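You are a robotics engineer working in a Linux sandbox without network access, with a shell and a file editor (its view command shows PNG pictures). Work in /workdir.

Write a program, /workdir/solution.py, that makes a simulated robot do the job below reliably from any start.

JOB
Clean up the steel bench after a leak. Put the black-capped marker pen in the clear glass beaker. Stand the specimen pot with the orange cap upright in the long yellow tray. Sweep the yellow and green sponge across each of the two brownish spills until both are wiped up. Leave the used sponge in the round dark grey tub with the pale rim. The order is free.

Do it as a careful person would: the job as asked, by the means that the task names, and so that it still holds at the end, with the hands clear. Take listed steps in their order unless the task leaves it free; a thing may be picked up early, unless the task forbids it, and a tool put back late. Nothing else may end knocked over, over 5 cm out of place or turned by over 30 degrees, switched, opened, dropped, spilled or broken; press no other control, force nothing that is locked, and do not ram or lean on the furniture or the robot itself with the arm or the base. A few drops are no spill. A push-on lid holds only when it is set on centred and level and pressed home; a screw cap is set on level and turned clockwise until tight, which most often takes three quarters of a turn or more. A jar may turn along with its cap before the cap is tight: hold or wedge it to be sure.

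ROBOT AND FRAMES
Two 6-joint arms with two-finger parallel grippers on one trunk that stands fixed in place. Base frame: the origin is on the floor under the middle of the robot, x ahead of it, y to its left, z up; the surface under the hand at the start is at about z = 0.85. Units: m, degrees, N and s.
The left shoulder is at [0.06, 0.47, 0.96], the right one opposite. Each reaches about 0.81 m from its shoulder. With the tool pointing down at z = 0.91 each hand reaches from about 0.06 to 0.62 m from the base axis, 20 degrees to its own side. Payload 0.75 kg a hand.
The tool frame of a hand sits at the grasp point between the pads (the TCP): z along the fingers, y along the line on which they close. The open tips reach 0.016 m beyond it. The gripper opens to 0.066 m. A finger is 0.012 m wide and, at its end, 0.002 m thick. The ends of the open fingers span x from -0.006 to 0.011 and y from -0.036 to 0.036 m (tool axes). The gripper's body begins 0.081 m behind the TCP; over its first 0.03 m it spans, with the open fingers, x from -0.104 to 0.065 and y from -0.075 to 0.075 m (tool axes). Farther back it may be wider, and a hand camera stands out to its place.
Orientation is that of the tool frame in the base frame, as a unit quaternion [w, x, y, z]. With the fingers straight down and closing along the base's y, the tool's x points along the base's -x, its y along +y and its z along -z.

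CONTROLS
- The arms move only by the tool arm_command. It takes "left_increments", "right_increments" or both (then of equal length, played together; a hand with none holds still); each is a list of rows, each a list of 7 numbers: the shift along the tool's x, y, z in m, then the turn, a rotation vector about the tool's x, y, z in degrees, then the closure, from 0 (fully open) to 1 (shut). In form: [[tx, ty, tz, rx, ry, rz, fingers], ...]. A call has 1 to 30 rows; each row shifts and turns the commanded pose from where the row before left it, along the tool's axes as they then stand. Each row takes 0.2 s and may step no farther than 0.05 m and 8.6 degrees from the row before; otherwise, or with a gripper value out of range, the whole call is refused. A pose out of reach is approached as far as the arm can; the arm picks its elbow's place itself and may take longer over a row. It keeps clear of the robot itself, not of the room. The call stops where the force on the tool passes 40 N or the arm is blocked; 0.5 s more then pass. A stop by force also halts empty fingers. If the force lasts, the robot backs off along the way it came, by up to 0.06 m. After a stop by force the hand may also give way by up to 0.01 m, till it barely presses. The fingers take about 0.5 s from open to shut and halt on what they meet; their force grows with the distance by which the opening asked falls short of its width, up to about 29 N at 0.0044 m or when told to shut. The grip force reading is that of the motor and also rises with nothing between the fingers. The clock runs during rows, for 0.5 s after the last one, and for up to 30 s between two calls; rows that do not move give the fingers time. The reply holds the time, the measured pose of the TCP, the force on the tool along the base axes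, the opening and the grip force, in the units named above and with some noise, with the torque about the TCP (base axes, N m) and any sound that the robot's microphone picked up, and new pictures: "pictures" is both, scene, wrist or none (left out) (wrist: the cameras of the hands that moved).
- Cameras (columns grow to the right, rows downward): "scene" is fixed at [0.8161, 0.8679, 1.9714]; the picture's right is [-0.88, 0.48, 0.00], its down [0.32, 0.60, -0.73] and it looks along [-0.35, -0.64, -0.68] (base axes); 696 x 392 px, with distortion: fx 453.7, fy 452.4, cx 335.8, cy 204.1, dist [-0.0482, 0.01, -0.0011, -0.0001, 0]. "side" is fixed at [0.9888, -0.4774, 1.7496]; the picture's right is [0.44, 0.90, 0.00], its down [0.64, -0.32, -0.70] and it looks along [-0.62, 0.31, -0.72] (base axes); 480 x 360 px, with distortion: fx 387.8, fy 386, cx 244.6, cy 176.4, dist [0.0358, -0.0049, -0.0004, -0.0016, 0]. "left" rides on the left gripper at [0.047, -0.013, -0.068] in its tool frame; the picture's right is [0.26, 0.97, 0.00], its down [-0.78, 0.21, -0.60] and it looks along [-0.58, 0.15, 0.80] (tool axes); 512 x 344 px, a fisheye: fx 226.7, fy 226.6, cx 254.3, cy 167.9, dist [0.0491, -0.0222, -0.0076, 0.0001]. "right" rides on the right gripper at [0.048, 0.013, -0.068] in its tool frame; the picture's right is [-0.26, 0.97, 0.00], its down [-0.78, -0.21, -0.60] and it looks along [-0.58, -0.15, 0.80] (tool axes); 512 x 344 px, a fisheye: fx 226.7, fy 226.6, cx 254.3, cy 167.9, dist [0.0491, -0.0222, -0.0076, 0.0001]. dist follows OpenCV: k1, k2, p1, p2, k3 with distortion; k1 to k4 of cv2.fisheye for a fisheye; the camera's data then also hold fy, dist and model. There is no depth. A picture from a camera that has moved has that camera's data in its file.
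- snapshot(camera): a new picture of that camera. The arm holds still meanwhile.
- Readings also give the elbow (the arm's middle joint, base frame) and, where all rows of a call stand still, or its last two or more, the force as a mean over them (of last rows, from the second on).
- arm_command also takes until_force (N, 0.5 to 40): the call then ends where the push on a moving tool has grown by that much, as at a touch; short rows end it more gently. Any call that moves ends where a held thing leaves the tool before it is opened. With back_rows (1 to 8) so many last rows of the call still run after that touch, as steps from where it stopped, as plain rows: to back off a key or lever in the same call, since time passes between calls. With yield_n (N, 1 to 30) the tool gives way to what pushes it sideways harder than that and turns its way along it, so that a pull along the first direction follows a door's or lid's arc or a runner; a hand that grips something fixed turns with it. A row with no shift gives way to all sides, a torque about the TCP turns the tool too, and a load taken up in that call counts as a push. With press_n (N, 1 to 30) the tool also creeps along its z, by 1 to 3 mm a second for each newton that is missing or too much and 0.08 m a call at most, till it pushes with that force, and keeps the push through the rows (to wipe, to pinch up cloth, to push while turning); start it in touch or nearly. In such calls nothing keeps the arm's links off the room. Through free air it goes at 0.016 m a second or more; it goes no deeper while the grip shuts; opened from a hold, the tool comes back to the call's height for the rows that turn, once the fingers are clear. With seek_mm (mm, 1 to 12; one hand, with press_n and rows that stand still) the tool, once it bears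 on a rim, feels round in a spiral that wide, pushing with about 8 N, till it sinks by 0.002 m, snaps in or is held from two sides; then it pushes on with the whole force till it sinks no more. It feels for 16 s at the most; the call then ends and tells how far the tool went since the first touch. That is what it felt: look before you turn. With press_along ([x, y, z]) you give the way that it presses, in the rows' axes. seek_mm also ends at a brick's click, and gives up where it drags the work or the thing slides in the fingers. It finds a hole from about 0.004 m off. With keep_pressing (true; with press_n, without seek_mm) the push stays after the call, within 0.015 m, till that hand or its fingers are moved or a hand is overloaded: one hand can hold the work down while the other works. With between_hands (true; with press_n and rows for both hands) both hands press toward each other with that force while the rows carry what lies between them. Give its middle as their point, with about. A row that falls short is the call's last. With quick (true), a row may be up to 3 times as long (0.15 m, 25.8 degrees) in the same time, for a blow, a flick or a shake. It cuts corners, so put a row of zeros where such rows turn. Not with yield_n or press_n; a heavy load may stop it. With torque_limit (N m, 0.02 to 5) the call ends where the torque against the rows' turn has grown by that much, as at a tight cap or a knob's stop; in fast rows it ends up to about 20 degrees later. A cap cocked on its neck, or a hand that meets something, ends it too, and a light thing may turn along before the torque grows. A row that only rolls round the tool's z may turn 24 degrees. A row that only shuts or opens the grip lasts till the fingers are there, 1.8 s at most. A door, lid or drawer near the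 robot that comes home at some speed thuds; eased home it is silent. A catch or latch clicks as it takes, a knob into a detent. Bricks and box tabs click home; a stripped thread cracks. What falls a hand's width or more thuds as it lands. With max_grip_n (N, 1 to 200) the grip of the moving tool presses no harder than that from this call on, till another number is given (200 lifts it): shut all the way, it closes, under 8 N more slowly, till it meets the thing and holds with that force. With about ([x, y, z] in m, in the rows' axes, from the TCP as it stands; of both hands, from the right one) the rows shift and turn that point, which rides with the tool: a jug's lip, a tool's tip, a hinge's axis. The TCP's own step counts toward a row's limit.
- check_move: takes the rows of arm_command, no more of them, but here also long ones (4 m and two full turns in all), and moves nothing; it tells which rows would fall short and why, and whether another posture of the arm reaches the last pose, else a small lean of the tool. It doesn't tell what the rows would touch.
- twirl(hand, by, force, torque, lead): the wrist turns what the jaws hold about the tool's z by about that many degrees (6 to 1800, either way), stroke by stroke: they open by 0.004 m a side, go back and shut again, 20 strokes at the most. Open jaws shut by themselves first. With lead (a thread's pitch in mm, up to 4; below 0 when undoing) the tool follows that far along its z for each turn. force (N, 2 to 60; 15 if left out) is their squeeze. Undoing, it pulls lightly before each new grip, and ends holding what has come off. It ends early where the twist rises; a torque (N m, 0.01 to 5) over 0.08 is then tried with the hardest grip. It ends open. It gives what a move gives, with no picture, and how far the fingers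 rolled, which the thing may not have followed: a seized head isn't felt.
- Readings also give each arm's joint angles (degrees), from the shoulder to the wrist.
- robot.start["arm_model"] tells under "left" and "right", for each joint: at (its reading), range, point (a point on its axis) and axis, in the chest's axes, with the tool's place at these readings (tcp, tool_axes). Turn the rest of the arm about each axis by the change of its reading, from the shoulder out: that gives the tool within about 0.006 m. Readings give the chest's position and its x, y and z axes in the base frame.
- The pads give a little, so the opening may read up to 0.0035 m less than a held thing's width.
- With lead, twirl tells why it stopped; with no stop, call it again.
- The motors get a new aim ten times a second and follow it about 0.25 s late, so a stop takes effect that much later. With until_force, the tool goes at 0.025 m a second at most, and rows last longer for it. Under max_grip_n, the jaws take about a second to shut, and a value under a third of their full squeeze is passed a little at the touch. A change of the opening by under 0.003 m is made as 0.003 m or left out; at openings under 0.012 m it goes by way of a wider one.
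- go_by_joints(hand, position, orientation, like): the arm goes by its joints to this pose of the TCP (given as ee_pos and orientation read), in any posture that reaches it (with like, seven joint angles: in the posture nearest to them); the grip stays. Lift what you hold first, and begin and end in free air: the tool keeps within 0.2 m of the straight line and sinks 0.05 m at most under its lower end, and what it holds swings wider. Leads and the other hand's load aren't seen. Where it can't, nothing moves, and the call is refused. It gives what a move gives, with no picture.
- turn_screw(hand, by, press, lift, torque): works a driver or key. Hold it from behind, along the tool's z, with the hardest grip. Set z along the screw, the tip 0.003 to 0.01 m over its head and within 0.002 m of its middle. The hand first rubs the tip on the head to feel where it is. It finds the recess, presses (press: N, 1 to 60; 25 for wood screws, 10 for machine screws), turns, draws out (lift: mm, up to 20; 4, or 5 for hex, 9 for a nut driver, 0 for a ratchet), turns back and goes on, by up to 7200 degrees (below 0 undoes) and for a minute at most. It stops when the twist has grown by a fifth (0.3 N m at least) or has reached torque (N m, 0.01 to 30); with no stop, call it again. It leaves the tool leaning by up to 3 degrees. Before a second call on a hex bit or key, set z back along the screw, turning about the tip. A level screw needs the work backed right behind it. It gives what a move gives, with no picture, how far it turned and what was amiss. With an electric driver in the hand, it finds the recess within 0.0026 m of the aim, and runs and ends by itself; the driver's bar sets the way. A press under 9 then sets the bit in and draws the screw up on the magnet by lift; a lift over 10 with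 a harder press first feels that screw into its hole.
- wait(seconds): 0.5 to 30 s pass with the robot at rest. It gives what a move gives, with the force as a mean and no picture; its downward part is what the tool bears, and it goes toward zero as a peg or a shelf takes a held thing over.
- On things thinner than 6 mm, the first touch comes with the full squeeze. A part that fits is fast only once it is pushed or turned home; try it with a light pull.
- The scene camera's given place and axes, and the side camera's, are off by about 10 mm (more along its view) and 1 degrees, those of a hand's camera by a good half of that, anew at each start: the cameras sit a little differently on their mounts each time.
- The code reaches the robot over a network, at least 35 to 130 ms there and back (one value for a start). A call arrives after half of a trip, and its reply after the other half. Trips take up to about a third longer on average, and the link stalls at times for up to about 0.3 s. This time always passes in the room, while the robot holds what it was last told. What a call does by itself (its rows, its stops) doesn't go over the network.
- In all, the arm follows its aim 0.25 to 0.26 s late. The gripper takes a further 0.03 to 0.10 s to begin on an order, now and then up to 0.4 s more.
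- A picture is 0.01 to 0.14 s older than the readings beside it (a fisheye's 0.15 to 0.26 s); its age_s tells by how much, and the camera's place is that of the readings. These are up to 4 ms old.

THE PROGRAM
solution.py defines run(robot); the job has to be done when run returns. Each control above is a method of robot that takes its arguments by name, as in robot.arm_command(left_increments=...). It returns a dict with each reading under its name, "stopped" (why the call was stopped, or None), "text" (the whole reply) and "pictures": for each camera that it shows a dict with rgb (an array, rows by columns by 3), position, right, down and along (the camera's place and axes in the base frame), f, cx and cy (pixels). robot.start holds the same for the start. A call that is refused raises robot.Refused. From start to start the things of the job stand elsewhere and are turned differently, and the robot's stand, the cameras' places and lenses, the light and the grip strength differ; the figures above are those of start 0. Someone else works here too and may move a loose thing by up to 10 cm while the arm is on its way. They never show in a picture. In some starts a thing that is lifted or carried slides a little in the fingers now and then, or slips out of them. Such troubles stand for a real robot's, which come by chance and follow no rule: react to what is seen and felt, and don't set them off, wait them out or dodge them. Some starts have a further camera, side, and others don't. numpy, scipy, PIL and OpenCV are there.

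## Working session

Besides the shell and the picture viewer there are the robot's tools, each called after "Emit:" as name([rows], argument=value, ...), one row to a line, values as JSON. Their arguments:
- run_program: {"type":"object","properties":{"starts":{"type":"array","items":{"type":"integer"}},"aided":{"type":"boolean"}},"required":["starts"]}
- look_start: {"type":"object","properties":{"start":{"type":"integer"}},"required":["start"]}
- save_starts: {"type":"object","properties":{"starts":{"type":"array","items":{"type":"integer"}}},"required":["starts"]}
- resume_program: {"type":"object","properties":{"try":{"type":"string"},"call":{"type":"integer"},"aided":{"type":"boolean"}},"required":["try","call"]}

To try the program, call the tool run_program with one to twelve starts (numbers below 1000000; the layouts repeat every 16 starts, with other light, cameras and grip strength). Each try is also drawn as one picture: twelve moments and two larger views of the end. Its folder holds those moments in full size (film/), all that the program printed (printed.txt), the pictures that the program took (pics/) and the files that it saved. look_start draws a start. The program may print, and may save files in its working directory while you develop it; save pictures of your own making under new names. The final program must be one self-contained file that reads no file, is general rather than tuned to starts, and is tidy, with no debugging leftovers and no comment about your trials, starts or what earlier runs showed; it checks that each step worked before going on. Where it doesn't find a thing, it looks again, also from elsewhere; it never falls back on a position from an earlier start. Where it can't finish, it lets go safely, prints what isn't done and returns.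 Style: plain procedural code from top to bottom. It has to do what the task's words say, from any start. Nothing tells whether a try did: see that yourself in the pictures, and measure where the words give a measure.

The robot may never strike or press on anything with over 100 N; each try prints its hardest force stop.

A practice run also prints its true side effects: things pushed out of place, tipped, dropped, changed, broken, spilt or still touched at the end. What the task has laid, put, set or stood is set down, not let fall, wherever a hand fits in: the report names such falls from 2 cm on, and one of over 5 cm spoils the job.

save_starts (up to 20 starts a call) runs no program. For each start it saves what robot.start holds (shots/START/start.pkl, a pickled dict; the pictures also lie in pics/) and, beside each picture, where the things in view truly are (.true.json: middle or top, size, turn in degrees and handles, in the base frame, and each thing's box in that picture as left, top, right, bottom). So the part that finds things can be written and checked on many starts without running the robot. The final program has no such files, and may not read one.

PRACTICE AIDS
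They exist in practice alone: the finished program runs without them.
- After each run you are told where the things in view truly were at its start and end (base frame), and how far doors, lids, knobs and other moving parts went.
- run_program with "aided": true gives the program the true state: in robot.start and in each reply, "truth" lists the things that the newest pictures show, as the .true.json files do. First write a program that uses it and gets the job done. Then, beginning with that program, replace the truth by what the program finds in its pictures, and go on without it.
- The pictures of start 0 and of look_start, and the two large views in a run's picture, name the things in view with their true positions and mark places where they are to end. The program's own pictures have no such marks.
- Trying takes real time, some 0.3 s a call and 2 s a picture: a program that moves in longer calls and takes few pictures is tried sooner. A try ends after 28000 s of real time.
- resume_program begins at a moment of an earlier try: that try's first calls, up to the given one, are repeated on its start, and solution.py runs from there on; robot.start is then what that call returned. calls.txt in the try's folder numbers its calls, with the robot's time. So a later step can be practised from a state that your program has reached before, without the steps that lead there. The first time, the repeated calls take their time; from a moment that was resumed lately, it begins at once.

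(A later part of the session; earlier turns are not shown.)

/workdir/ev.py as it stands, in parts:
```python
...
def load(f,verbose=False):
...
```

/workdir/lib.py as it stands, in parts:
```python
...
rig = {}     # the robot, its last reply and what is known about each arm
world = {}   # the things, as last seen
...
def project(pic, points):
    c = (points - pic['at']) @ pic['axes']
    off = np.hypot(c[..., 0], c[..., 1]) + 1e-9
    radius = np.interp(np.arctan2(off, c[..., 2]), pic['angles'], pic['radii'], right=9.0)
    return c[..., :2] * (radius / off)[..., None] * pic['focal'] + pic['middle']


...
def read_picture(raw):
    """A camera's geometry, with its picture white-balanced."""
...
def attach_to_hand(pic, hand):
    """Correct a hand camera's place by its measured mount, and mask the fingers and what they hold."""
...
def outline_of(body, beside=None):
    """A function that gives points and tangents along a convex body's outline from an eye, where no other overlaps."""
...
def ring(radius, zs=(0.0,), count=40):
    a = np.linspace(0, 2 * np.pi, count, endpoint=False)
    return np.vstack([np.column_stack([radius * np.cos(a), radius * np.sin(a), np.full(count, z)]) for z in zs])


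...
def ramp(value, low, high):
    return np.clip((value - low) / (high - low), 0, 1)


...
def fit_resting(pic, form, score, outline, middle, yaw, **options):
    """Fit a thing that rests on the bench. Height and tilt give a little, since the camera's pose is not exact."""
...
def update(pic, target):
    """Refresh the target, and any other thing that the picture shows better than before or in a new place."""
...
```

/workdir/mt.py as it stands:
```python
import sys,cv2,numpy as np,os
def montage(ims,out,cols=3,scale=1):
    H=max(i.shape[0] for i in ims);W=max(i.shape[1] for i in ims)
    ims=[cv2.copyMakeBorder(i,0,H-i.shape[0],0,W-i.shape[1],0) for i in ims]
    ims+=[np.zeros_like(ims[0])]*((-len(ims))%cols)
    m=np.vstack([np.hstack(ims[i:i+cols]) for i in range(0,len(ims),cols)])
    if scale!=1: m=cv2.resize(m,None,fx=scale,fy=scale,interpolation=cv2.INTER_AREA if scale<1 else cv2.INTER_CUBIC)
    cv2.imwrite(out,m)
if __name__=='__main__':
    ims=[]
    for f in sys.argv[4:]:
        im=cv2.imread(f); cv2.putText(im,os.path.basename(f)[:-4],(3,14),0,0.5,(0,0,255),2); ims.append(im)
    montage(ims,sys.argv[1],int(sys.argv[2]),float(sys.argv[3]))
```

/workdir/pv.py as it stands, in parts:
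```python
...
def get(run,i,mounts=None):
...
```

View /workdir/v/b.png

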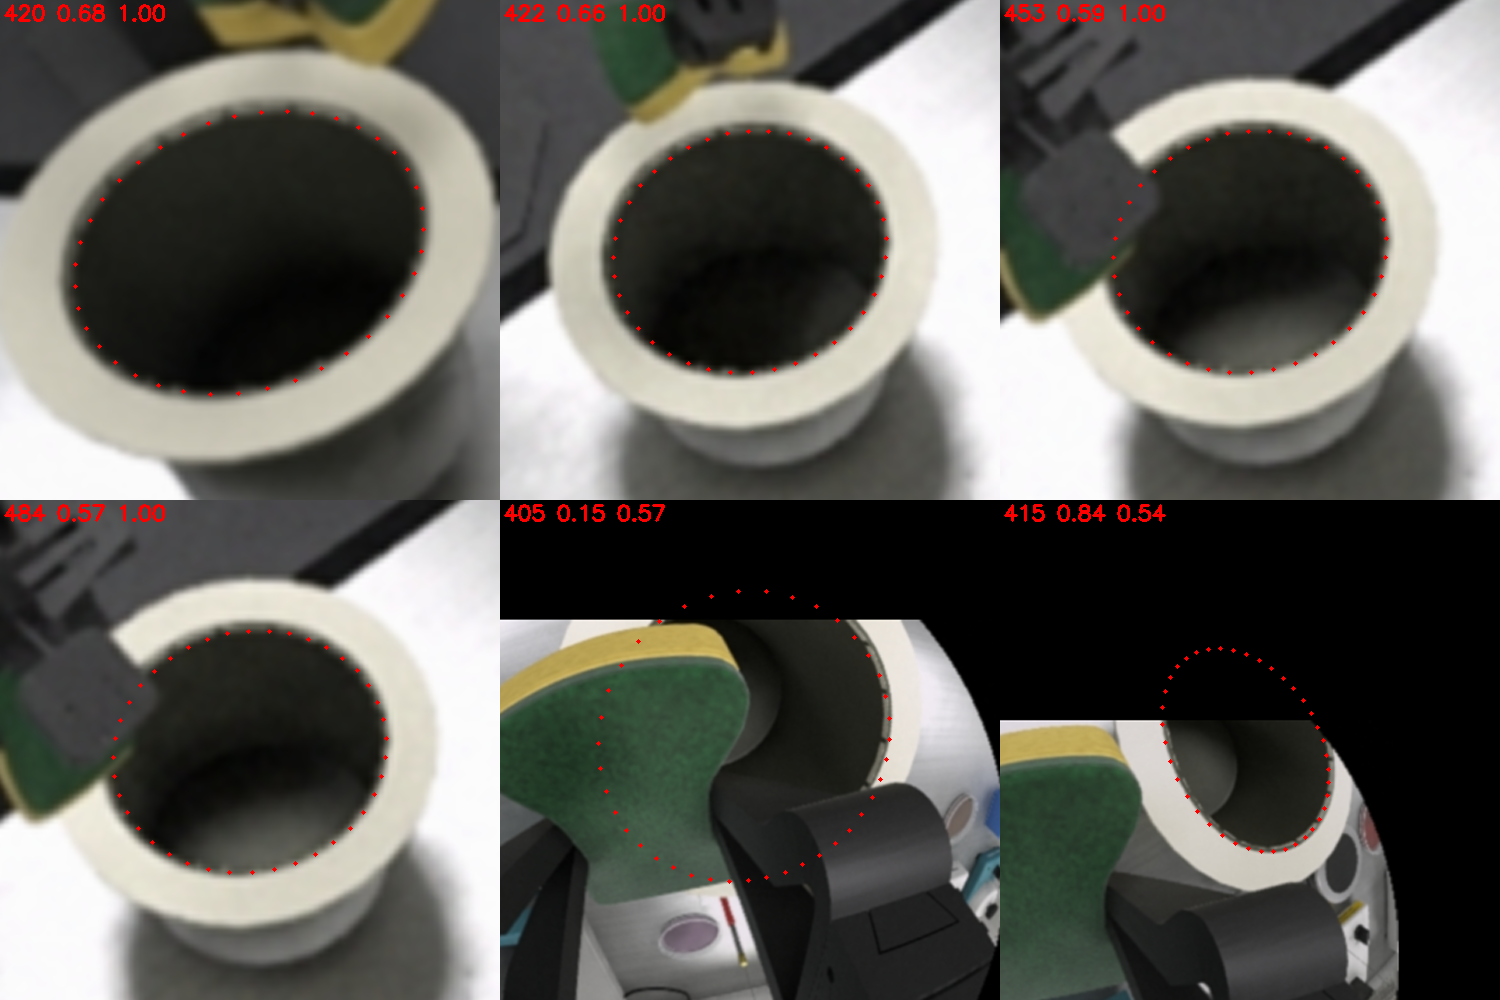

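```bash
cd /workdir && cat pv.py ed.py; ls runs/*/pics.pkl | sed 's/runs.//;s/.pics.pkl//' | tr '\n' ' '; ls shots | tr '\n' ' '; python3 - <<'E'
import json
j=json.load(open('/workdir/shots/105/pics/000_scene.true.json'))
print([t for t in (j if isinstance(j,list) else j.get('things',j)) if 'tub' in t['name'] and 'tube' not in t['name']])
E
```

```text
"""pv.py RUN idx... : show logged pictures with masks and the world as the program had it"""
import pickle,glob,sys,copy,numpy as np,cv2
import lib as S
from mt import montage
from ev import draw
np.set_printoptions(linewidth=200,suppress=True,precision=4)
_c={}
def rec(run):
    f=sorted(glob.glob('runs/%s*/pics.pkl'%run),key=len)[0]
    if f not in _c: _c[f]=pickle.load(open(f,'rb'))
    return _c[f]
def get(run,i,mounts=None):
    R=rec(run); r=R[i]
    S.world.clear(); S.world.update(copy.deepcopy(r['world']))
    S.rig['reply']=r['reply']; S.rig.setdefault('handled',set())
    for n in S.SURE:
        if n in S.world: S.world[n].setdefault('form',n)
    for h in S.HANDS: S.rig[h]=copy.deepcopy(r['arms'][h]); S.rig[h]['mount']=R[-1]['arms'][h]['mount']
    for h in S.HANDS:
        if S.rig[h]['held']: S.rig[h]['held'].setdefault('form',S.rig[h]['held']['name'])
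    p=S.read_picture(dict(r['raw'],rgb=cv2.imdecode(r['png'],1)))
    if r['camera'] in S.HANDS: S.attach_to_hand(p,r['camera'])
    p['tag']='%s %d %s t%.0f'%(run,i%len(R),r['camera'],r['reply']['time_s']); p['truth']=r['truth']
    return p
if __name__=='__main__':
    ims=[];run=None;scale=1;cols=3;plain=False
    for a in sys.argv[1:]:
        if a.startswith('x'): scale=float(a[1:]); continue
        if a.startswith('c'): cols=int(a[1:]); continue
        if a=='plain': plain=True; continue
        if '_' in a: run=a; continue
        p=get(run,int(a))
        fits=[(n,dict(centre=w['centre'],axes=S.turn(2,w['yaw']),support=0)) for n,w in S.world.items() if n in S.SURE and not w.get('away')]
        if plain: fits=[]; p['hidden']=p['hidden']&False
        ims.append(draw(p,[f for f in fits if (np.abs(S.project(p,f[1]['centre'])-[256,172])<[330,260]).all()],scale))
    montage(ims,'v/a.png',min(cols,len(ims)),1)
def sub(f,a,b):
    f=f if '/' in f or f.endswith('.py') else [x for x in __import__('glob').glob('src/%s*'%f)][0]
    s=open(f).read(); assert s.count(a)==1,(f,a,s.count(a)); open(f,'w').write(s.replace(a,b))
def func(f,name,new):
    """replace a whole top-level function"""
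    import re,glob
    f=glob.glob('src/%s*'%f)[0]; s=open(f).read()
    m=re.search(r'^def %s\(.*?(?=^\n\n\S|\Z)'%name,s,re.S|re.M); assert m,name
    open(f,'w').write(s[:m.start()]+new.strip('\n')+'\n'+s[m.end():])
009_start0 010_start0 011_start0 012_start1 012_start2 012_start3 012_start4 013_start0 014_start0 015_start1 015_start12 015_start3 015_start4 015_start6 015_start9 016_start4 017_start4 018_start3 019_start12 020_start6 021_start12 021_start14 021_start5 021_start6 021_start7 021_start8 022_start0 022_start1 022_start10 022_start3 022_start5 022_start7 022_start8 023_start10 023_start11 023_start15 023_start4 024_start1 024_start11 024_start5 025_start1 025_start11 025_start3 025_start5 026_start11 026_start12 026_start3 026_start7 027_start18 027_start22 027_start25 027_start28 027_start29 027_start30 028_start16 028_start17 028_start19 028_start20 028_start21 028_start23 029_start21 029_start4 030_start21 030_start24 030_start26 030_start27 030_start31 030_start32 031_start33 031_start34 031_start35 031_start36 031_start37 031_start38 032_start39 032_start40 032_start41 032_start42 032_start43 032_start44 033_start45 033_start46 033_start47 033_start48 033_start49 033_start50 034_start51 034_start52 034_start53 034_start54 034_start55 034_start56 035_start54 035_start57 035_start58 035_start59 035_start60 035_start61 041_start76 041_start78 041_start79 041_start80 041_start81 041_start82 042_start78 042_start79 043_start83 043_start84 043_start85 043_start86 043_start87 043_start88 0 1 10 105 106 11 12 13 14 15 16 17 18 19 2 3 4 5 6 7 76 78 79 8 9 [{'name': 'waste tub', 'centre': [0.328, -0.425, 0.92], 'size': [0.216, 0.211, 0.14], 'yaw': 117.0, 'tilt': 0, 'foot_top_z': [0.85, 0.99], 'box': [93, 183, 193, 280]}]
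```

```bash
cd /workdir && cat > tubset.py <<'E'
"""index of recorded pictures for testing the tub finder"""
import glob,pickle,numpy as np
out=[]
for f in sorted(glob.glob('runs/0[234]*/pics.pkl')):
    run=f.split('/')[1]
    if int(run[:3])<27: continue
    R=pickle.load(open(f,'rb'))
    tubs=[r['world'].get('tub') for r in R]
    first=next((t for t in tubs if t is not None),None)
    if first is None: continue
    last=[t for t in tubs if t is not None][-1]
    moved=np.linalg.norm((first['centre']-last['centre'])[:2])
    if moved>0.025: print(run,'tub moved',moved); continue
    keep=[]
    for i,r in enumerate(R):
        c=r['camera']
        if c in('scene','side'): kind='fixed'
        else:
            d=np.linalg.norm((np.array(r['raw']['position'])-last['centre'])[:2]); h=r['arms'][c]['held']
            kind=('held' if h else 'empty') if d<0.2 and c=='right' else 'far'
        if kind=='far' and i%9: continue
        if c in ('left','right'):
            for h in ('left','right'): r['arms'][h]['mount']=R[-1]['arms'][h]['mount']
        r['world'].setdefault('rack',R[-1]['world']['rack'])
        out.append(dict(r,run=run,i=i,kind=kind,ref=last['centre']))
pickle.dump(out,open('tubset.pkl','wb'))
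import collections;print(collections.Counter(o['kind'] for o in out))
E
python3 tubset.py
cat > tubev.py <<'E'
import pickle,copy,numpy as np,cv2,lib as S
np.set_printoptions(linewidth=200,suppress=True,precision=3)
D=pickle.load(open('tubset.pkl','rb'))
def get(r):
    S.world.clear(); S.world.update(copy.deepcopy(r['world']))
    S.rig['reply']=r['reply']; S.rig.setdefault('handled',set())
    for n in S.SURE:
        if n in S.world: S.world[n].setdefault('form',n)
    for h in S.HANDS:
        S.rig[h]=copy.deepcopy(r['arms'][h])
        if S.rig[h]['held']: S.rig[h]['held'].setdefault('form',S.rig[h]['held']['name'])
    p=S.read_picture(dict(r['raw'],rgb=cv2.imdecode(r['png'],1)))
    if r['camera'] in S.HANDS: S.attach_to_hand(p,r['camera'])
    return p
E
cat > t53.py <<'E'
from tubev import *
import collections
res=collections.defaultdict(list)
for r in D[::2]:
    if r['kind']=='far': continue
    p=get(r); v=p['rgb'].max(-1); d0=np.float32(S.ramp(v,150,70))
    for name,d in (('plain',d0),('close7',cv2.morphologyEx(d0,cv2.MORPH_CLOSE,cv2.getStructuringElement(cv2.MORPH_ELLIPSE,(9,9) if p['hand'] else (3,3))))):
        for rad in (0.076,0.078,0.080):
            f=S.fit_resting(p,'tub',d,S.outline_of(S.ring(rad)),r['ref'],0,reaches=(20,10,5,3) if p['hand'] else (10,8,4,2))
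            if f['in_view']>0.12: res[r['kind'],name,rad].append([f['support'],f['in_view'],np.linalg.norm((f['centre']-r['ref'])[:2])*1000,(f['centre'][2]-0.99)*1000])
for k in sorted(res):
    a=np.array(res[k]); print(k,len(a),'sup',np.percentile(a[:,0],[3,10,50]),'view',np.percentile(a[:,1],[3,10,50]),'err',np.percentile(a[:,2],[50,90,97]),'dz',np.percentile(a[:,3],[10,50,90]))
E
python3 t53.py
```

```text
027_start18 tub moved 0.036871947827701715
028_start20 tub moved 0.029129886284143997
030_start27 tub moved 0.03186424503274014
031_start33 tub moved 0.03375774812363043
031_start34 tub moved 0.02571452712919612
Counter({'far': 273, 'held': 220, 'empty': 218, 'fixed': 192})
('empty', 'close7', 0.076) 116 sup [0.77  0.82  0.919] view [0.5   0.537 0.75 ] err [ 3.772  8.988 14.867] dz [-2.696  6.49  11.259]
('empty', 'close7', 0.078) 116 sup [0.754 0.792 0.923] view [0.493 0.537 0.75 ] err [ 3.661  8.919 13.856] dz [-8.775  3.711  6.769]
('empty', 'close7', 0.08) 116 sup [0.783 0.8   0.936] view [0.5   0.531 0.75 ] err [ 4.361  9.313 14.469] dz [-14.211   0.326   2.635]
('empty', 'plain', 0.076) 116 sup [0.742 0.773 0.887] view [0.5   0.537 0.775] err [ 2.637  8.801 14.258] dz [-2.862  0.872  8.577]
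('empty', 'plain', 0.078) 116 sup [0.739 0.769 0.881] view [0.487 0.537 0.775] err [ 3.305  9.196 13.87 ] dz [-8.769 -3.745  5.188]
('empty', 'plain', 0.08) 116 sup [0.747 0.78  0.878] view [0.493 0.537 0.775] err [ 4.4    9.345 14.609] dz [-14.505  -6.162   2.324]
('fixed', 'close7', 0.076) 96 sup [0.6   0.644 0.994] view [1. 1. 1.] err [15.258 37.817 46.412] dz [1.556 3.006 5.791]
('fixed', 'close7', 0.078) 96 sup [0.787 0.831 1.   ] view [1. 1. 1.] err [14.947 38.247 45.215] dz [-0.49   0.959  5.446]
('fixed', 'close7', 0.08) 96 sup [0.8 0.9 1. ] view [1. 1. 1.] err [15.119 41.668 44.869] dz [-0.912 -0.351  0.646]
('fixed', 'plain', 0.076) 96 sup [0.6   0.644 1.   ] view [1. 1. 1.] err [15.173 37.731 46.412] dz [1.491 3.006 5.853]
('fixed', 'plain', 0.078) 96 sup [0.798 0.844 1.   ] view [1. 1. 1.] err [14.947 38.125 45.215] dz [-0.49   0.951  5.477]
('fixed', 'plain', 0.08) 96 sup [0.825 0.913 1.   ] view [1. 1. 1.] err [15.119 41.734 44.869] dz [-0.881 -0.351  0.646]
('held', 'close7', 0.076) 94 sup [0.463 0.719 0.938] view [0.16  0.204 0.312] err [ 4.712 11.155 15.477] dz [-1.13   7.705 10.158]
('held', 'close7', 0.078) 93 sup [0.487 0.693 0.926] view [0.178 0.212 0.325] err [ 4.268 10.173 13.647] dz [-4.917  4.637  6.837]
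('held', 'close7', 0.08) 94 sup [0.419 0.67  0.953] view [0.17  0.204 0.325] err [ 3.868 10.259 12.746] dz [-7.437  1.442  5.339]
('held', 'plain', 0.076) 93 sup [0.437 0.769 0.929] view [0.172 0.2   0.312] err [ 4.586 11.541 13.538] dz [-2.465  4.634  9.964]
('held', 'plain', 0.078) 93 sup [0.459 0.62  0.9  ] view [0.184 0.212 0.325] err [ 3.946 11.144 12.913] dz [-5.191  1.708  7.275]
('held', 'plain', 0.08) 93 sup [0.384 0.481 0.909] view [0.184 0.212 0.338] err [ 4.68  10.704 13.259] dz [-7.805  1.313  7.221]
```

```bash
cd /workdir && for n in tray beaker tub; do echo $n $(cat runs/03[1-9]*/log.txt runs/04[0-3]*/log.txt | grep -c "update $n None") of $(cat runs/03[1-9]*/log.txt runs/04[0-3]*/log.txt | grep -c "update $n"); done; grep -A2 -B1 "update tray None" runs/03[1-9]*/log.txt runs/04[0-3]*/log.txt | cut -c1-190 | head -70; grep -A2 -B1 "update beaker None" runs/03[1-9]*/log.txt runs/04[0-3]*/log.txt | cut -c1-190 | head -60;
```

```text
tray 4 of 209
beaker 37 of 259
tub 20 of 217
runs/035_start59/log.txt-  87.6   load [0.0038, -0.0002, 0.0019] [-0.9619, 0.008, 0.2733] w 0.0408 16.1
runs/035_start59/log.txt:  87.6   update tray None tcp [0.2731, 0.3871, 1.0147] hl [49.0, 16.0]
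runs/035_start59/log.txt-  92.8   pic 15 left
runs/035_start59/log.txt-  92.8   load [0.0038, -0.0002, 0.0019] [-0.9616, 0.0162, 0.2741] w 0.0408 16.1
--
runs/041_start79/log.txt- 478.8   pic 51 left
runs/041_start79/log.txt: 478.8   update tray None tcp [0.3201, 0.2302, 1.0344] hl [-165.0, -91.0]
runs/041_start79/log.txt- 478.8 go left [0.3337, 0.4104, 1.016] hl [-132.0, 0.0]
runs/041_start79/log.txt- 484.3   chose None cost 1.1
--
runs/043_start87/log.txt- 130.9   load [0.0051, -0.0002, 0.0021] [-0.7198, 0.0016, 0.6942] w 0.04 15.6
runs/043_start87/log.txt: 130.9   update tray None tcp [0.3165, 0.289, 1.0048] hl [30.0, 44.0]
runs/043_start87/log.txt- 136.2   pic 19 left
runs/043_start87/log.txt- 136.2   load [0.0053, -0.0, 0.0021] [-0.7191, 0.0013, 0.6949] w 0.04 15.9
runs/043_start87/log.txt: 136.2   update tray None tcp [0.3546, 0.3114, 0.9652] hl [30.0, 44.0]
runs/043_start87/log.txt- 145.2   lower False at [0.3539, 0.3111, 0.9442] goal [0.3549, 0.3107, 0.9423] F [0.1, -2.5, 7.2]
runs/043_start87/log.txt- 145.2   lags [-0.4, -0.4, 0.7, 1.0, 1.3, 1.5, 1.5, 1.9] fz [4.8, 6.0, 3.2, 6.4, 6.4, 5.9, 6.7, 7.2]
runs/031_start33/log.txt- 508.0   pic 59 left
runs/031_start33/log.txt: 508.0   update beaker None tcp [0.3149, 0.4773, 1.157] hl [0.0, 4.0]
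runs/031_start33/log.txt- 508.0 go left [0.4812, 0.3134, 1.059] hl [14.0, 0.0]
runs/031_start33/log.txt- 508.0 go right [0.32, -0.47, 1.14] hl [0.0, 0.0]
--
runs/031_start34/log.txt- 729.3   pic 63 left
runs/031_start34/log.txt: 729.3   update beaker None tcp [0.3188, 0.4719, 1.1486] hl [0.0, 1.0]
runs/031_start34/log.txt- 729.3 go left [0.4596, 0.2268, 1.0555] hl [3.0, 0.0]
runs/031_start34/log.txt- 729.3 go right [0.32, -0.47, 1.14] hl [0.0, 0.0]
--
runs/031_start35/log.txt- 403.4   pic 49 left
runs/031_start35/log.txt: 403.4   update beaker None tcp [0.3299, 0.502, 1.016] hl [66.0, 0.0]
runs/031_start35/log.txt- 403.4 go left [0.3724, 0.288, 1.075] hl [60.0, 0.0]
runs/031_start35/log.txt- 406.6   chose None cost 0.2
--
runs/031_start36/log.txt- 187.8   load [-0.0459, 0.0, 0.0227] [-0.9426, 0.0043, 0.3339] w 0.0156 18.9
runs/031_start36/log.txt: 187.8   update beaker None tcp [0.5433, 0.2537, 1.1069] hl [91.0, -62.0]
runs/031_start36/log.txt- 187.8 TROUBLE <run_path>.Trouble: the beaker is not where it was
runs/031_start36/log.txt- 187.8 FIND beaker
--
runs/032_start39/log.txt- 225.5   load [-0.0448, 0.0, 0.023] [-0.939, 0.0, 0.344] w 0.0155 22.4
runs/032_start39/log.txt: 225.5   update beaker None tcp [0.5205, 0.2596, 1.1066] hl [90.0, -61.0]
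runs/032_start39/log.txt- 230.9   pic 25 left
runs/032_start39/log.txt- 230.9   load [-0.0448, 0.0, 0.023] [-0.939, 0.0, 0.344] w 0.0155 22.4
--
runs/032_start39/log.txt- 235.9   load [-0.0448, 0.0, 0.023] [-0.939, 0.0, 0.344] w 0.0155 22.3
runs/032_start39/log.txt: 235.9   update beaker None tcp [0.5131, 0.2595, 1.0811] hl [90.0, -62.0]
runs/032_start39/log.txt- 245.6   lower False at [0.5156, 0.2603, 1.051] goal [0.5142, 0.2602, 1.0516] F [9.4, -0.1, 4.6]
runs/032_start39/log.txt- 245.6   lags [1.8, -1.7, -1.9, -0.4, -3.2, -0.9, 1.6, -1.0, -0.2, -0.6]
--
runs/032_start39/log.txt- 538.3   pic 51 left
runs/032_start39/log.txt: 538.3   update beaker None tcp [0.3194, 0.4742, 1.1415] hl [0.0, 0.0]
runs/032_start39/log.txt- 538.3 go left [0.4544, 0.264, 1.0608] hl [7.0, 0.0]
runs/032_start39/log.txt- 538.3 go right [0.32, -0.47, 1.14] hl [0.0, 0.0]
--
runs/032_start44/log.txt- 474.2   pic 55 left
runs/032_start44/log.txt: 474.2   update beaker None tcp [0.3465, 0.5018, 1.008] hl [96.0, -1.0]
runs/032_start44/log.txt- 474.2 go left [0.4814, 0.2882, 1.0722] hl [94.0, -12.0]
runs/032_start44/log.txt- 477.8   chose None cost 0.9
--
runs/033_start45/log.txt- 397.7   pic 48 left
runs/033_start45/log.txt: 397.7   update beaker None tcp [0.3166, 0.4765, 1.1544] hl [0.0, 3.0]
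runs/033_start45/log.txt- 397.7 go left [0.5068, 0.4258, 1.0676] hl [-6.0, 0.0]
runs/033_start45/log.txt- 397.7 go right [0.32, -0.47, 1.14] hl [0.0, 0.0]
--
runs/033_start47/log.txt- 478.5   load [-0.0439, 0.0, 0.0249] [-0.9394, -0.0, 0.3427] w 0.0156 21.5
runs/033_start47/log.txt: 478.5   update beaker None tcp [0.3829, 0.2432, 1.1045] hl [75.0, -62.0]
runs/033_start47/log.txt- 483.1   pic 52 left
runs/033_start47/log.txt- 483.1   load [-0.0439, 0.0, 0.0249] [-0.9394, -0.0, 0.3427] w 0.0156 21.4
--
runs/033_start47/log.txt- 486.4   load [-0.0439, 0.0, 0.0249] [-0.9394, -0.0, 0.3427] w 0.0156 20.7
runs/033_start47/log.txt: 486.4   update beaker None tcp [0.3784, 0.2476, 1.0827] hl [75.0, -62.0]
runs/033_start47/log.txt- 495.8   lower False at [0.3799, 0.2463, 1.053] goal [0.3793, 0.2463, 1.0531] F [1.9, -0.3, 5.3]
runs/033_start47/log.txt- 495.8   lags [-1.7, 0.2, -1.2, 1.4, -0.0, 1.5, -0.3, -0.4, -0.3, -0.1]
--
runs/033_start48/log.txt- 412.0   pic 47 left
runs/033_start48/log.txt: 412.0   update beaker None tcp [0.3168, 0.4723, 1.1451] hl [-0.0, 2.0]
runs/033_start48/log.txt- 412.0 go left [0.4518, 0.3041, 1.0672] hl [7.0, 0.0]
runs/033_start48/log.txt- 412.0 go right [0.32, -0.47, 1.14] hl [0.0, 0.0]
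--
```

```bash
cd /workdir && grep -A40 "STEP leave_sponge_in_tub" runs/043_start84/log.txt | cut -c1-220 | head -60; grep -h -B1 -A1 "lower" runs/04[13]*/log.txt | grep -A1 "lower.*goal \[0\.[0-9]*, -0\.[3-6]" | cut -c1-260 | head -40
```

```text
 502.0 STEP leave_sponge_in_tub
 502.0 go right [0.4732, -0.4108, 1.08] hl [15.0, 0.0]
 506.9   chose 15 cost 0.1
 506.9 go right [0.455, -0.3334, 1.1287] hl [15.0, -0.0]
 508.3   chose None cost 11.1
 509.4   pic 56 right
 509.4   update tub [0.475, -0.4041, 0.9824] yaw 0 sup 0.97 view 0.42 tcp [0.4577, -0.3329, 1.129] hl [15.0, -1.0]
 509.4 go right [0.4828, -0.4021, 1.0724] hl [15.0, 0.0]
 512.0   pic 57 right
 512.0   load [-0.0005, 0.0, -0.0027] [-0.8806, -0.0, 0.474] w 0.04 5.5
 512.0   update tub [0.4783, -0.3987, 0.9856] yaw 0 sup 0.67 view 0.15 tcp [0.4829, -0.4017, 1.0711] hl [15.0, -0.0]
 514.4   pic 58 right
 514.4   load [-0.0005, 0.0, -0.0027] [-0.8806, -0.0, 0.474] w 0.04 5.0
 514.4   update tub [0.4818, -0.4023, 0.9944] yaw 0 sup 0.67 view 0.56 tcp [0.4858, -0.3965, 1.0462] hl [15.0, 0.0]
 516.6   pic 59 right
 516.6   load [-0.0005, 0.0, -0.0027] [-0.8806, -0.0, 0.474] w 0.04 5.0
 516.6   update tub None tcp [0.4902, -0.3999, 1.053] hl [15.0, 0.0]
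 524.3   lower False at [0.488, -0.4001, 0.923] goal [0.4895, -0.4002, 0.9244] F [1.7, 0.5, 5.1]
 524.3   lags [-0.3, -1.2, -1.6, -1.4, -1.6, -0.0, -1.4] fz [5.4, 5.8, 0.1, 5.4, 6.0, 1.6, 5.1]
 526.4   fingers right (0.066,) 0.0657 0.0
 528.5   pic 60 right
 528.5   update sponge [0.4741, -0.3938, 0.8859] yaw 9 sup 1.00 view 1.00 tcp [0.4893, -0.4006, 1.0061] hl [15.0, -2.0]
 528.5   clings False
 531.2   pic 61 right
 531.2   update tub [0.4846, -0.398, 0.9894] yaw 0 sup 0.97 view 0.76 tcp [0.4873, -0.4007, 1.0988] hl [15.0, 2.0]
 531.2   confirmed tub True
 531.2 END leave_sponge_in_tub True cpu 2 real 1520
 531.2 STEP stand_pot_in_tray
 532.6   pic 62 left
 532.6   update tray [0.4545, 0.2778, 0.8882] yaw 87 sup 0.97 view 0.74 tcp [0.3179, 0.4794, 1.159] hl [0.0, 3.0]
 532.6   update pot [0.4532, 0.2731, 0.9221] yaw 0 sup 1.00 view 0.40 tcp [0.3179, 0.4794, 1.159] hl [0.0, 3.0]
 532.6   confirmed tray True
 532.6 END stand_pot_in_tray True cpu 1 real 1523
 532.6 STEP put_pen_in_beaker
 534.3   pic 63 left
 534.3   update beaker None tcp [0.3179, 0.4794, 1.159] hl [0.0, 3.0]
 534.3 go left [0.5019, 0.2888, 1.0618] hl [-22.0, 0.0]
 534.3 go right [0.32, -0.47, 1.14] hl [0.0, 0.0]
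 539.7   chose None cost 1.4
 540.8   pic 64 left
 540.8   update beaker [0.5546, 0.259, 0.9474] yaw 0 sup 0.84 view 1.00 tcp [0.503, 0.2888, 1.0562] hl [-22.0, -0.0]
--
 540.8 STEP leave_sponge_in_tub
 543.1   pic 65 right
 543.1   update tub [0.4911, -0.4072, 0.9915] yaw 0 sup 1.00 view 0.66 tcp [0.3165, -0.472, 1.144] hl [-0.0, 1.0]
 543.1   confirmed tub True
 543.1 END leave_sponge_in_tub True cpu 0 real 1540
 543.1 STEP empty_hands
 543.1 END empty_hands True cpu 0 real 1540
 543.1 STEP park_hands
 543.1 go left [0.32, 0.47, 1.14] hl [0.0, 0.0]
 546.1 go right [0.32, -0.47, 1.14] hl [0.0, 0.0]
 546.9 END park_hands True cpu 0 real 1543
 475.3   lower False at [0.3932, -0.422, 0.9247] goal [0.392, -0.4223, 0.9247] F [-1.8, 0.3, 4.0]
 475.3   lags [-1.8, -1.1, -1.4, -1.7, -1.1, -1.4, -0.0] fz [7.2, 6.8, 6.0, 1.0, 6.4, 7.1, 4.0]
--
 385.8   lower False at [0.3405, -0.5215, 0.9284] goal [0.3401, -0.5208, 0.9295] F [0.0, -0.9, 6.2]
 385.8   lags [-2.2, -1.1, -1.8, -1.0, -1.4, -0.1, -1.1] fz [5.8, 5.5, 4.8, -2.4, 7.2, 7.6, 6.2]
--
 392.2   lower False at [0.3372, -0.4695, 0.9227] goal [0.3384, -0.4693, 0.9252] F [2.7, -2.2, 6.8]
 392.2   lags [-2.8, -2.3, -0.8, -3.2, -2.0, -1.4, -2.5] fz [7.7, -1.1, 2.3, 7.7, 1.0, 5.8, 6.8]
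--
 405.2   lower False at [0.3975, -0.5115, 0.9274] goal [0.3986, -0.512, 0.9284] F [-12.8, 1.8, -1.5]
 405.2   lags [-1.7, -2.7, -1.1, -0.1, -0.1, -0.7, -1.0] fz [6.0, 3.4, 0.3, 2.4, 7.3, 6.3, -1.5]
--
 455.9   lower False at [0.4431, -0.4673, 0.9286] goal [0.4433, -0.4668, 0.9287] F [-8.0, -0.6, 2.3]
 455.9   lags [-1.0, -0.9, -2.1, -1.4, 0.4, -0.7, -0.1] fz [7.6, 6.9, 6.6, -4.9, 6.7, 6.3, 2.3]
--
 377.9   lower False at [0.4194, -0.4869, 0.9289] goal [0.4202, -0.4864, 0.93] F [2.0, -0.6, 6.8]
 377.9   lags [-1.8, 0.6, -1.3, 0.4, 1.2, -0.5, -0.7, -1.1] fz [6.3, 3.9, 3.5, -0.9, 6.9, 6.5, -0.3, 6.8]
--
 360.9   lower False at [0.3296, -0.4834, 0.9223] goal [0.3299, -0.4838, 0.923] F [0.1, 1.5, 5.8]
 360.9   lags [-0.9, -1.3, -0.8, -0.9, -1.5, -1.1, 0.2, -0.7] fz [7.2, 6.5, 8.0, 3.7, 7.0, 7.6, 5.5, 5.8]
--
 524.3   lower False at [0.488, -0.4001, 0.923] goal [0.4895, -0.4002, 0.9244] F [1.7, 0.5, 5.1]
 524.3   lags [-0.3, -1.2, -1.6, -1.4, -1.6, -0.0, -1.4] fz [5.4, 5.8, 0.1, 5.4, 6.0, 1.6, 5.1]
--
 419.3   lower False at [0.3418, -0.4762, 0.9277] goal [0.3401, -0.4759, 0.9278] F [-1.0, 1.2, 5.9]
 419.3   lags [-1.9, -1.1, -2.0, -2.0, -2.0, -0.8, -0.1] fz [7.4, 0.0, 6.4, -1.3, 6.0, 2.6, 5.9]
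--
 427.7   lower False at [0.3298, -0.3924, 0.9269] goal [0.33, -0.393, 0.9284] F [1.2, 1.0, 6.8]
 427.7   lags [-1.5, -1.8, -1.3, -1.2, -1.3, -1.1, -2.0, -1.5] fz [6.3, 6.4, 7.2, 6.3, 6.0, 6.5, 6.0, 6.8]
--
 459.4   lower True at [0.4763, -0.3018, 0.8747] goal [0.4751, -0.3015, 0.8502] F [-7.8, -3.6, 7.5]
 459.4   lags [-1.6, -0.7, -0.7, 0.1, 1.0, 2.0, 3.6] fz [5.6, 5.6, 5.6, 6.2, 7.2, 8.1, 7.5]
--
 473.3   lower True at [0.498, -0.3133, 0.8727] goal [0.4957, -0.3126, 0.8502] F [3.7, 1.9, 11.1]
 473.3   lags [-0.6, -1.7, -2.0, 0.0, 0.5, 2.5, 3.3, 4.9] fz [3.0, 5.6, 1.8, -0.4, 0.7, 8.4, 10.9, 11.1]
--
 531.6   lower False at [0.4407, -0.4781, 0.9199] goal [0.4408, -0.4772, 0.92] F [-8.3, 1.7, 0.1]
 531.6   lags [-1.0, -0.7, -0.5, -0.9, -0.4, -1.3, -0.9, -0.1] fz [6.4, 6.8, 5.8, 5.8, 5.6, 6.4, 6.4, 0.1]
--
 409.1   lower False at [0.3966, -0.4837, 0.9207] goal [0.3963, -0.4841, 0.9196] F [8.9, -0.2, 2.7]
```

```bash
cd /workdir && cat > t54.py <<'E'
from tubev import *
ims=[];n=0
for k,r in enumerate(D):
    if r['kind']!='held': continue
    p=get(r); d=np.float32(S.ramp(p['rgb'].max(-1),150,70)); d=cv2.morphologyEx(d,cv2.MORPH_CLOSE,cv2.getStructuringElement(cv2.MORPH_ELLIPSE,(9,9)))
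    f=S.fit_resting(p,'tub',d,S.outline_of(S.ring(0.08)),r['ref'],0,reaches=(20,10,5,3))
    n+=1
    if f['support']<0.72 and f['in_view']>0.1:
        a=np.uint8(p['rgb'][...,::-1]).copy()
        cs=cv2.findContours(np.uint8(p['hidden']),cv2.RETR_LIST,cv2.CHAIN_APPROX_SIMPLE)[0]; cv2.drawContours(a,cs,-1,(255,255,0),1)
        for q in S.project(p,f['centre']+S.ring(0.08)@f['axes'].T): cv2.circle(a,tuple(np.int32(np.clip(q,-999,2000))),2,(0,0,255),-1)
        cv2.putText(a,'%d %s %d s%.2f v%.2f'%(k,r['run'],r['i'],f['support'],f['in_view']),(3,335),0,0.6,(0,255,255),2); ims.append(a)
print(n,len(ims)); ims=ims[::max(1,len(ims)//16)][:16]
while len(ims)%4: ims.append(ims[0]*0)
cv2.imwrite('v/b.png',np.vstack([np.hstack(ims[k:k+4]) for k in range(0,len(ims),4)]))
E
python3 t54.py
```

```text
220 26
```

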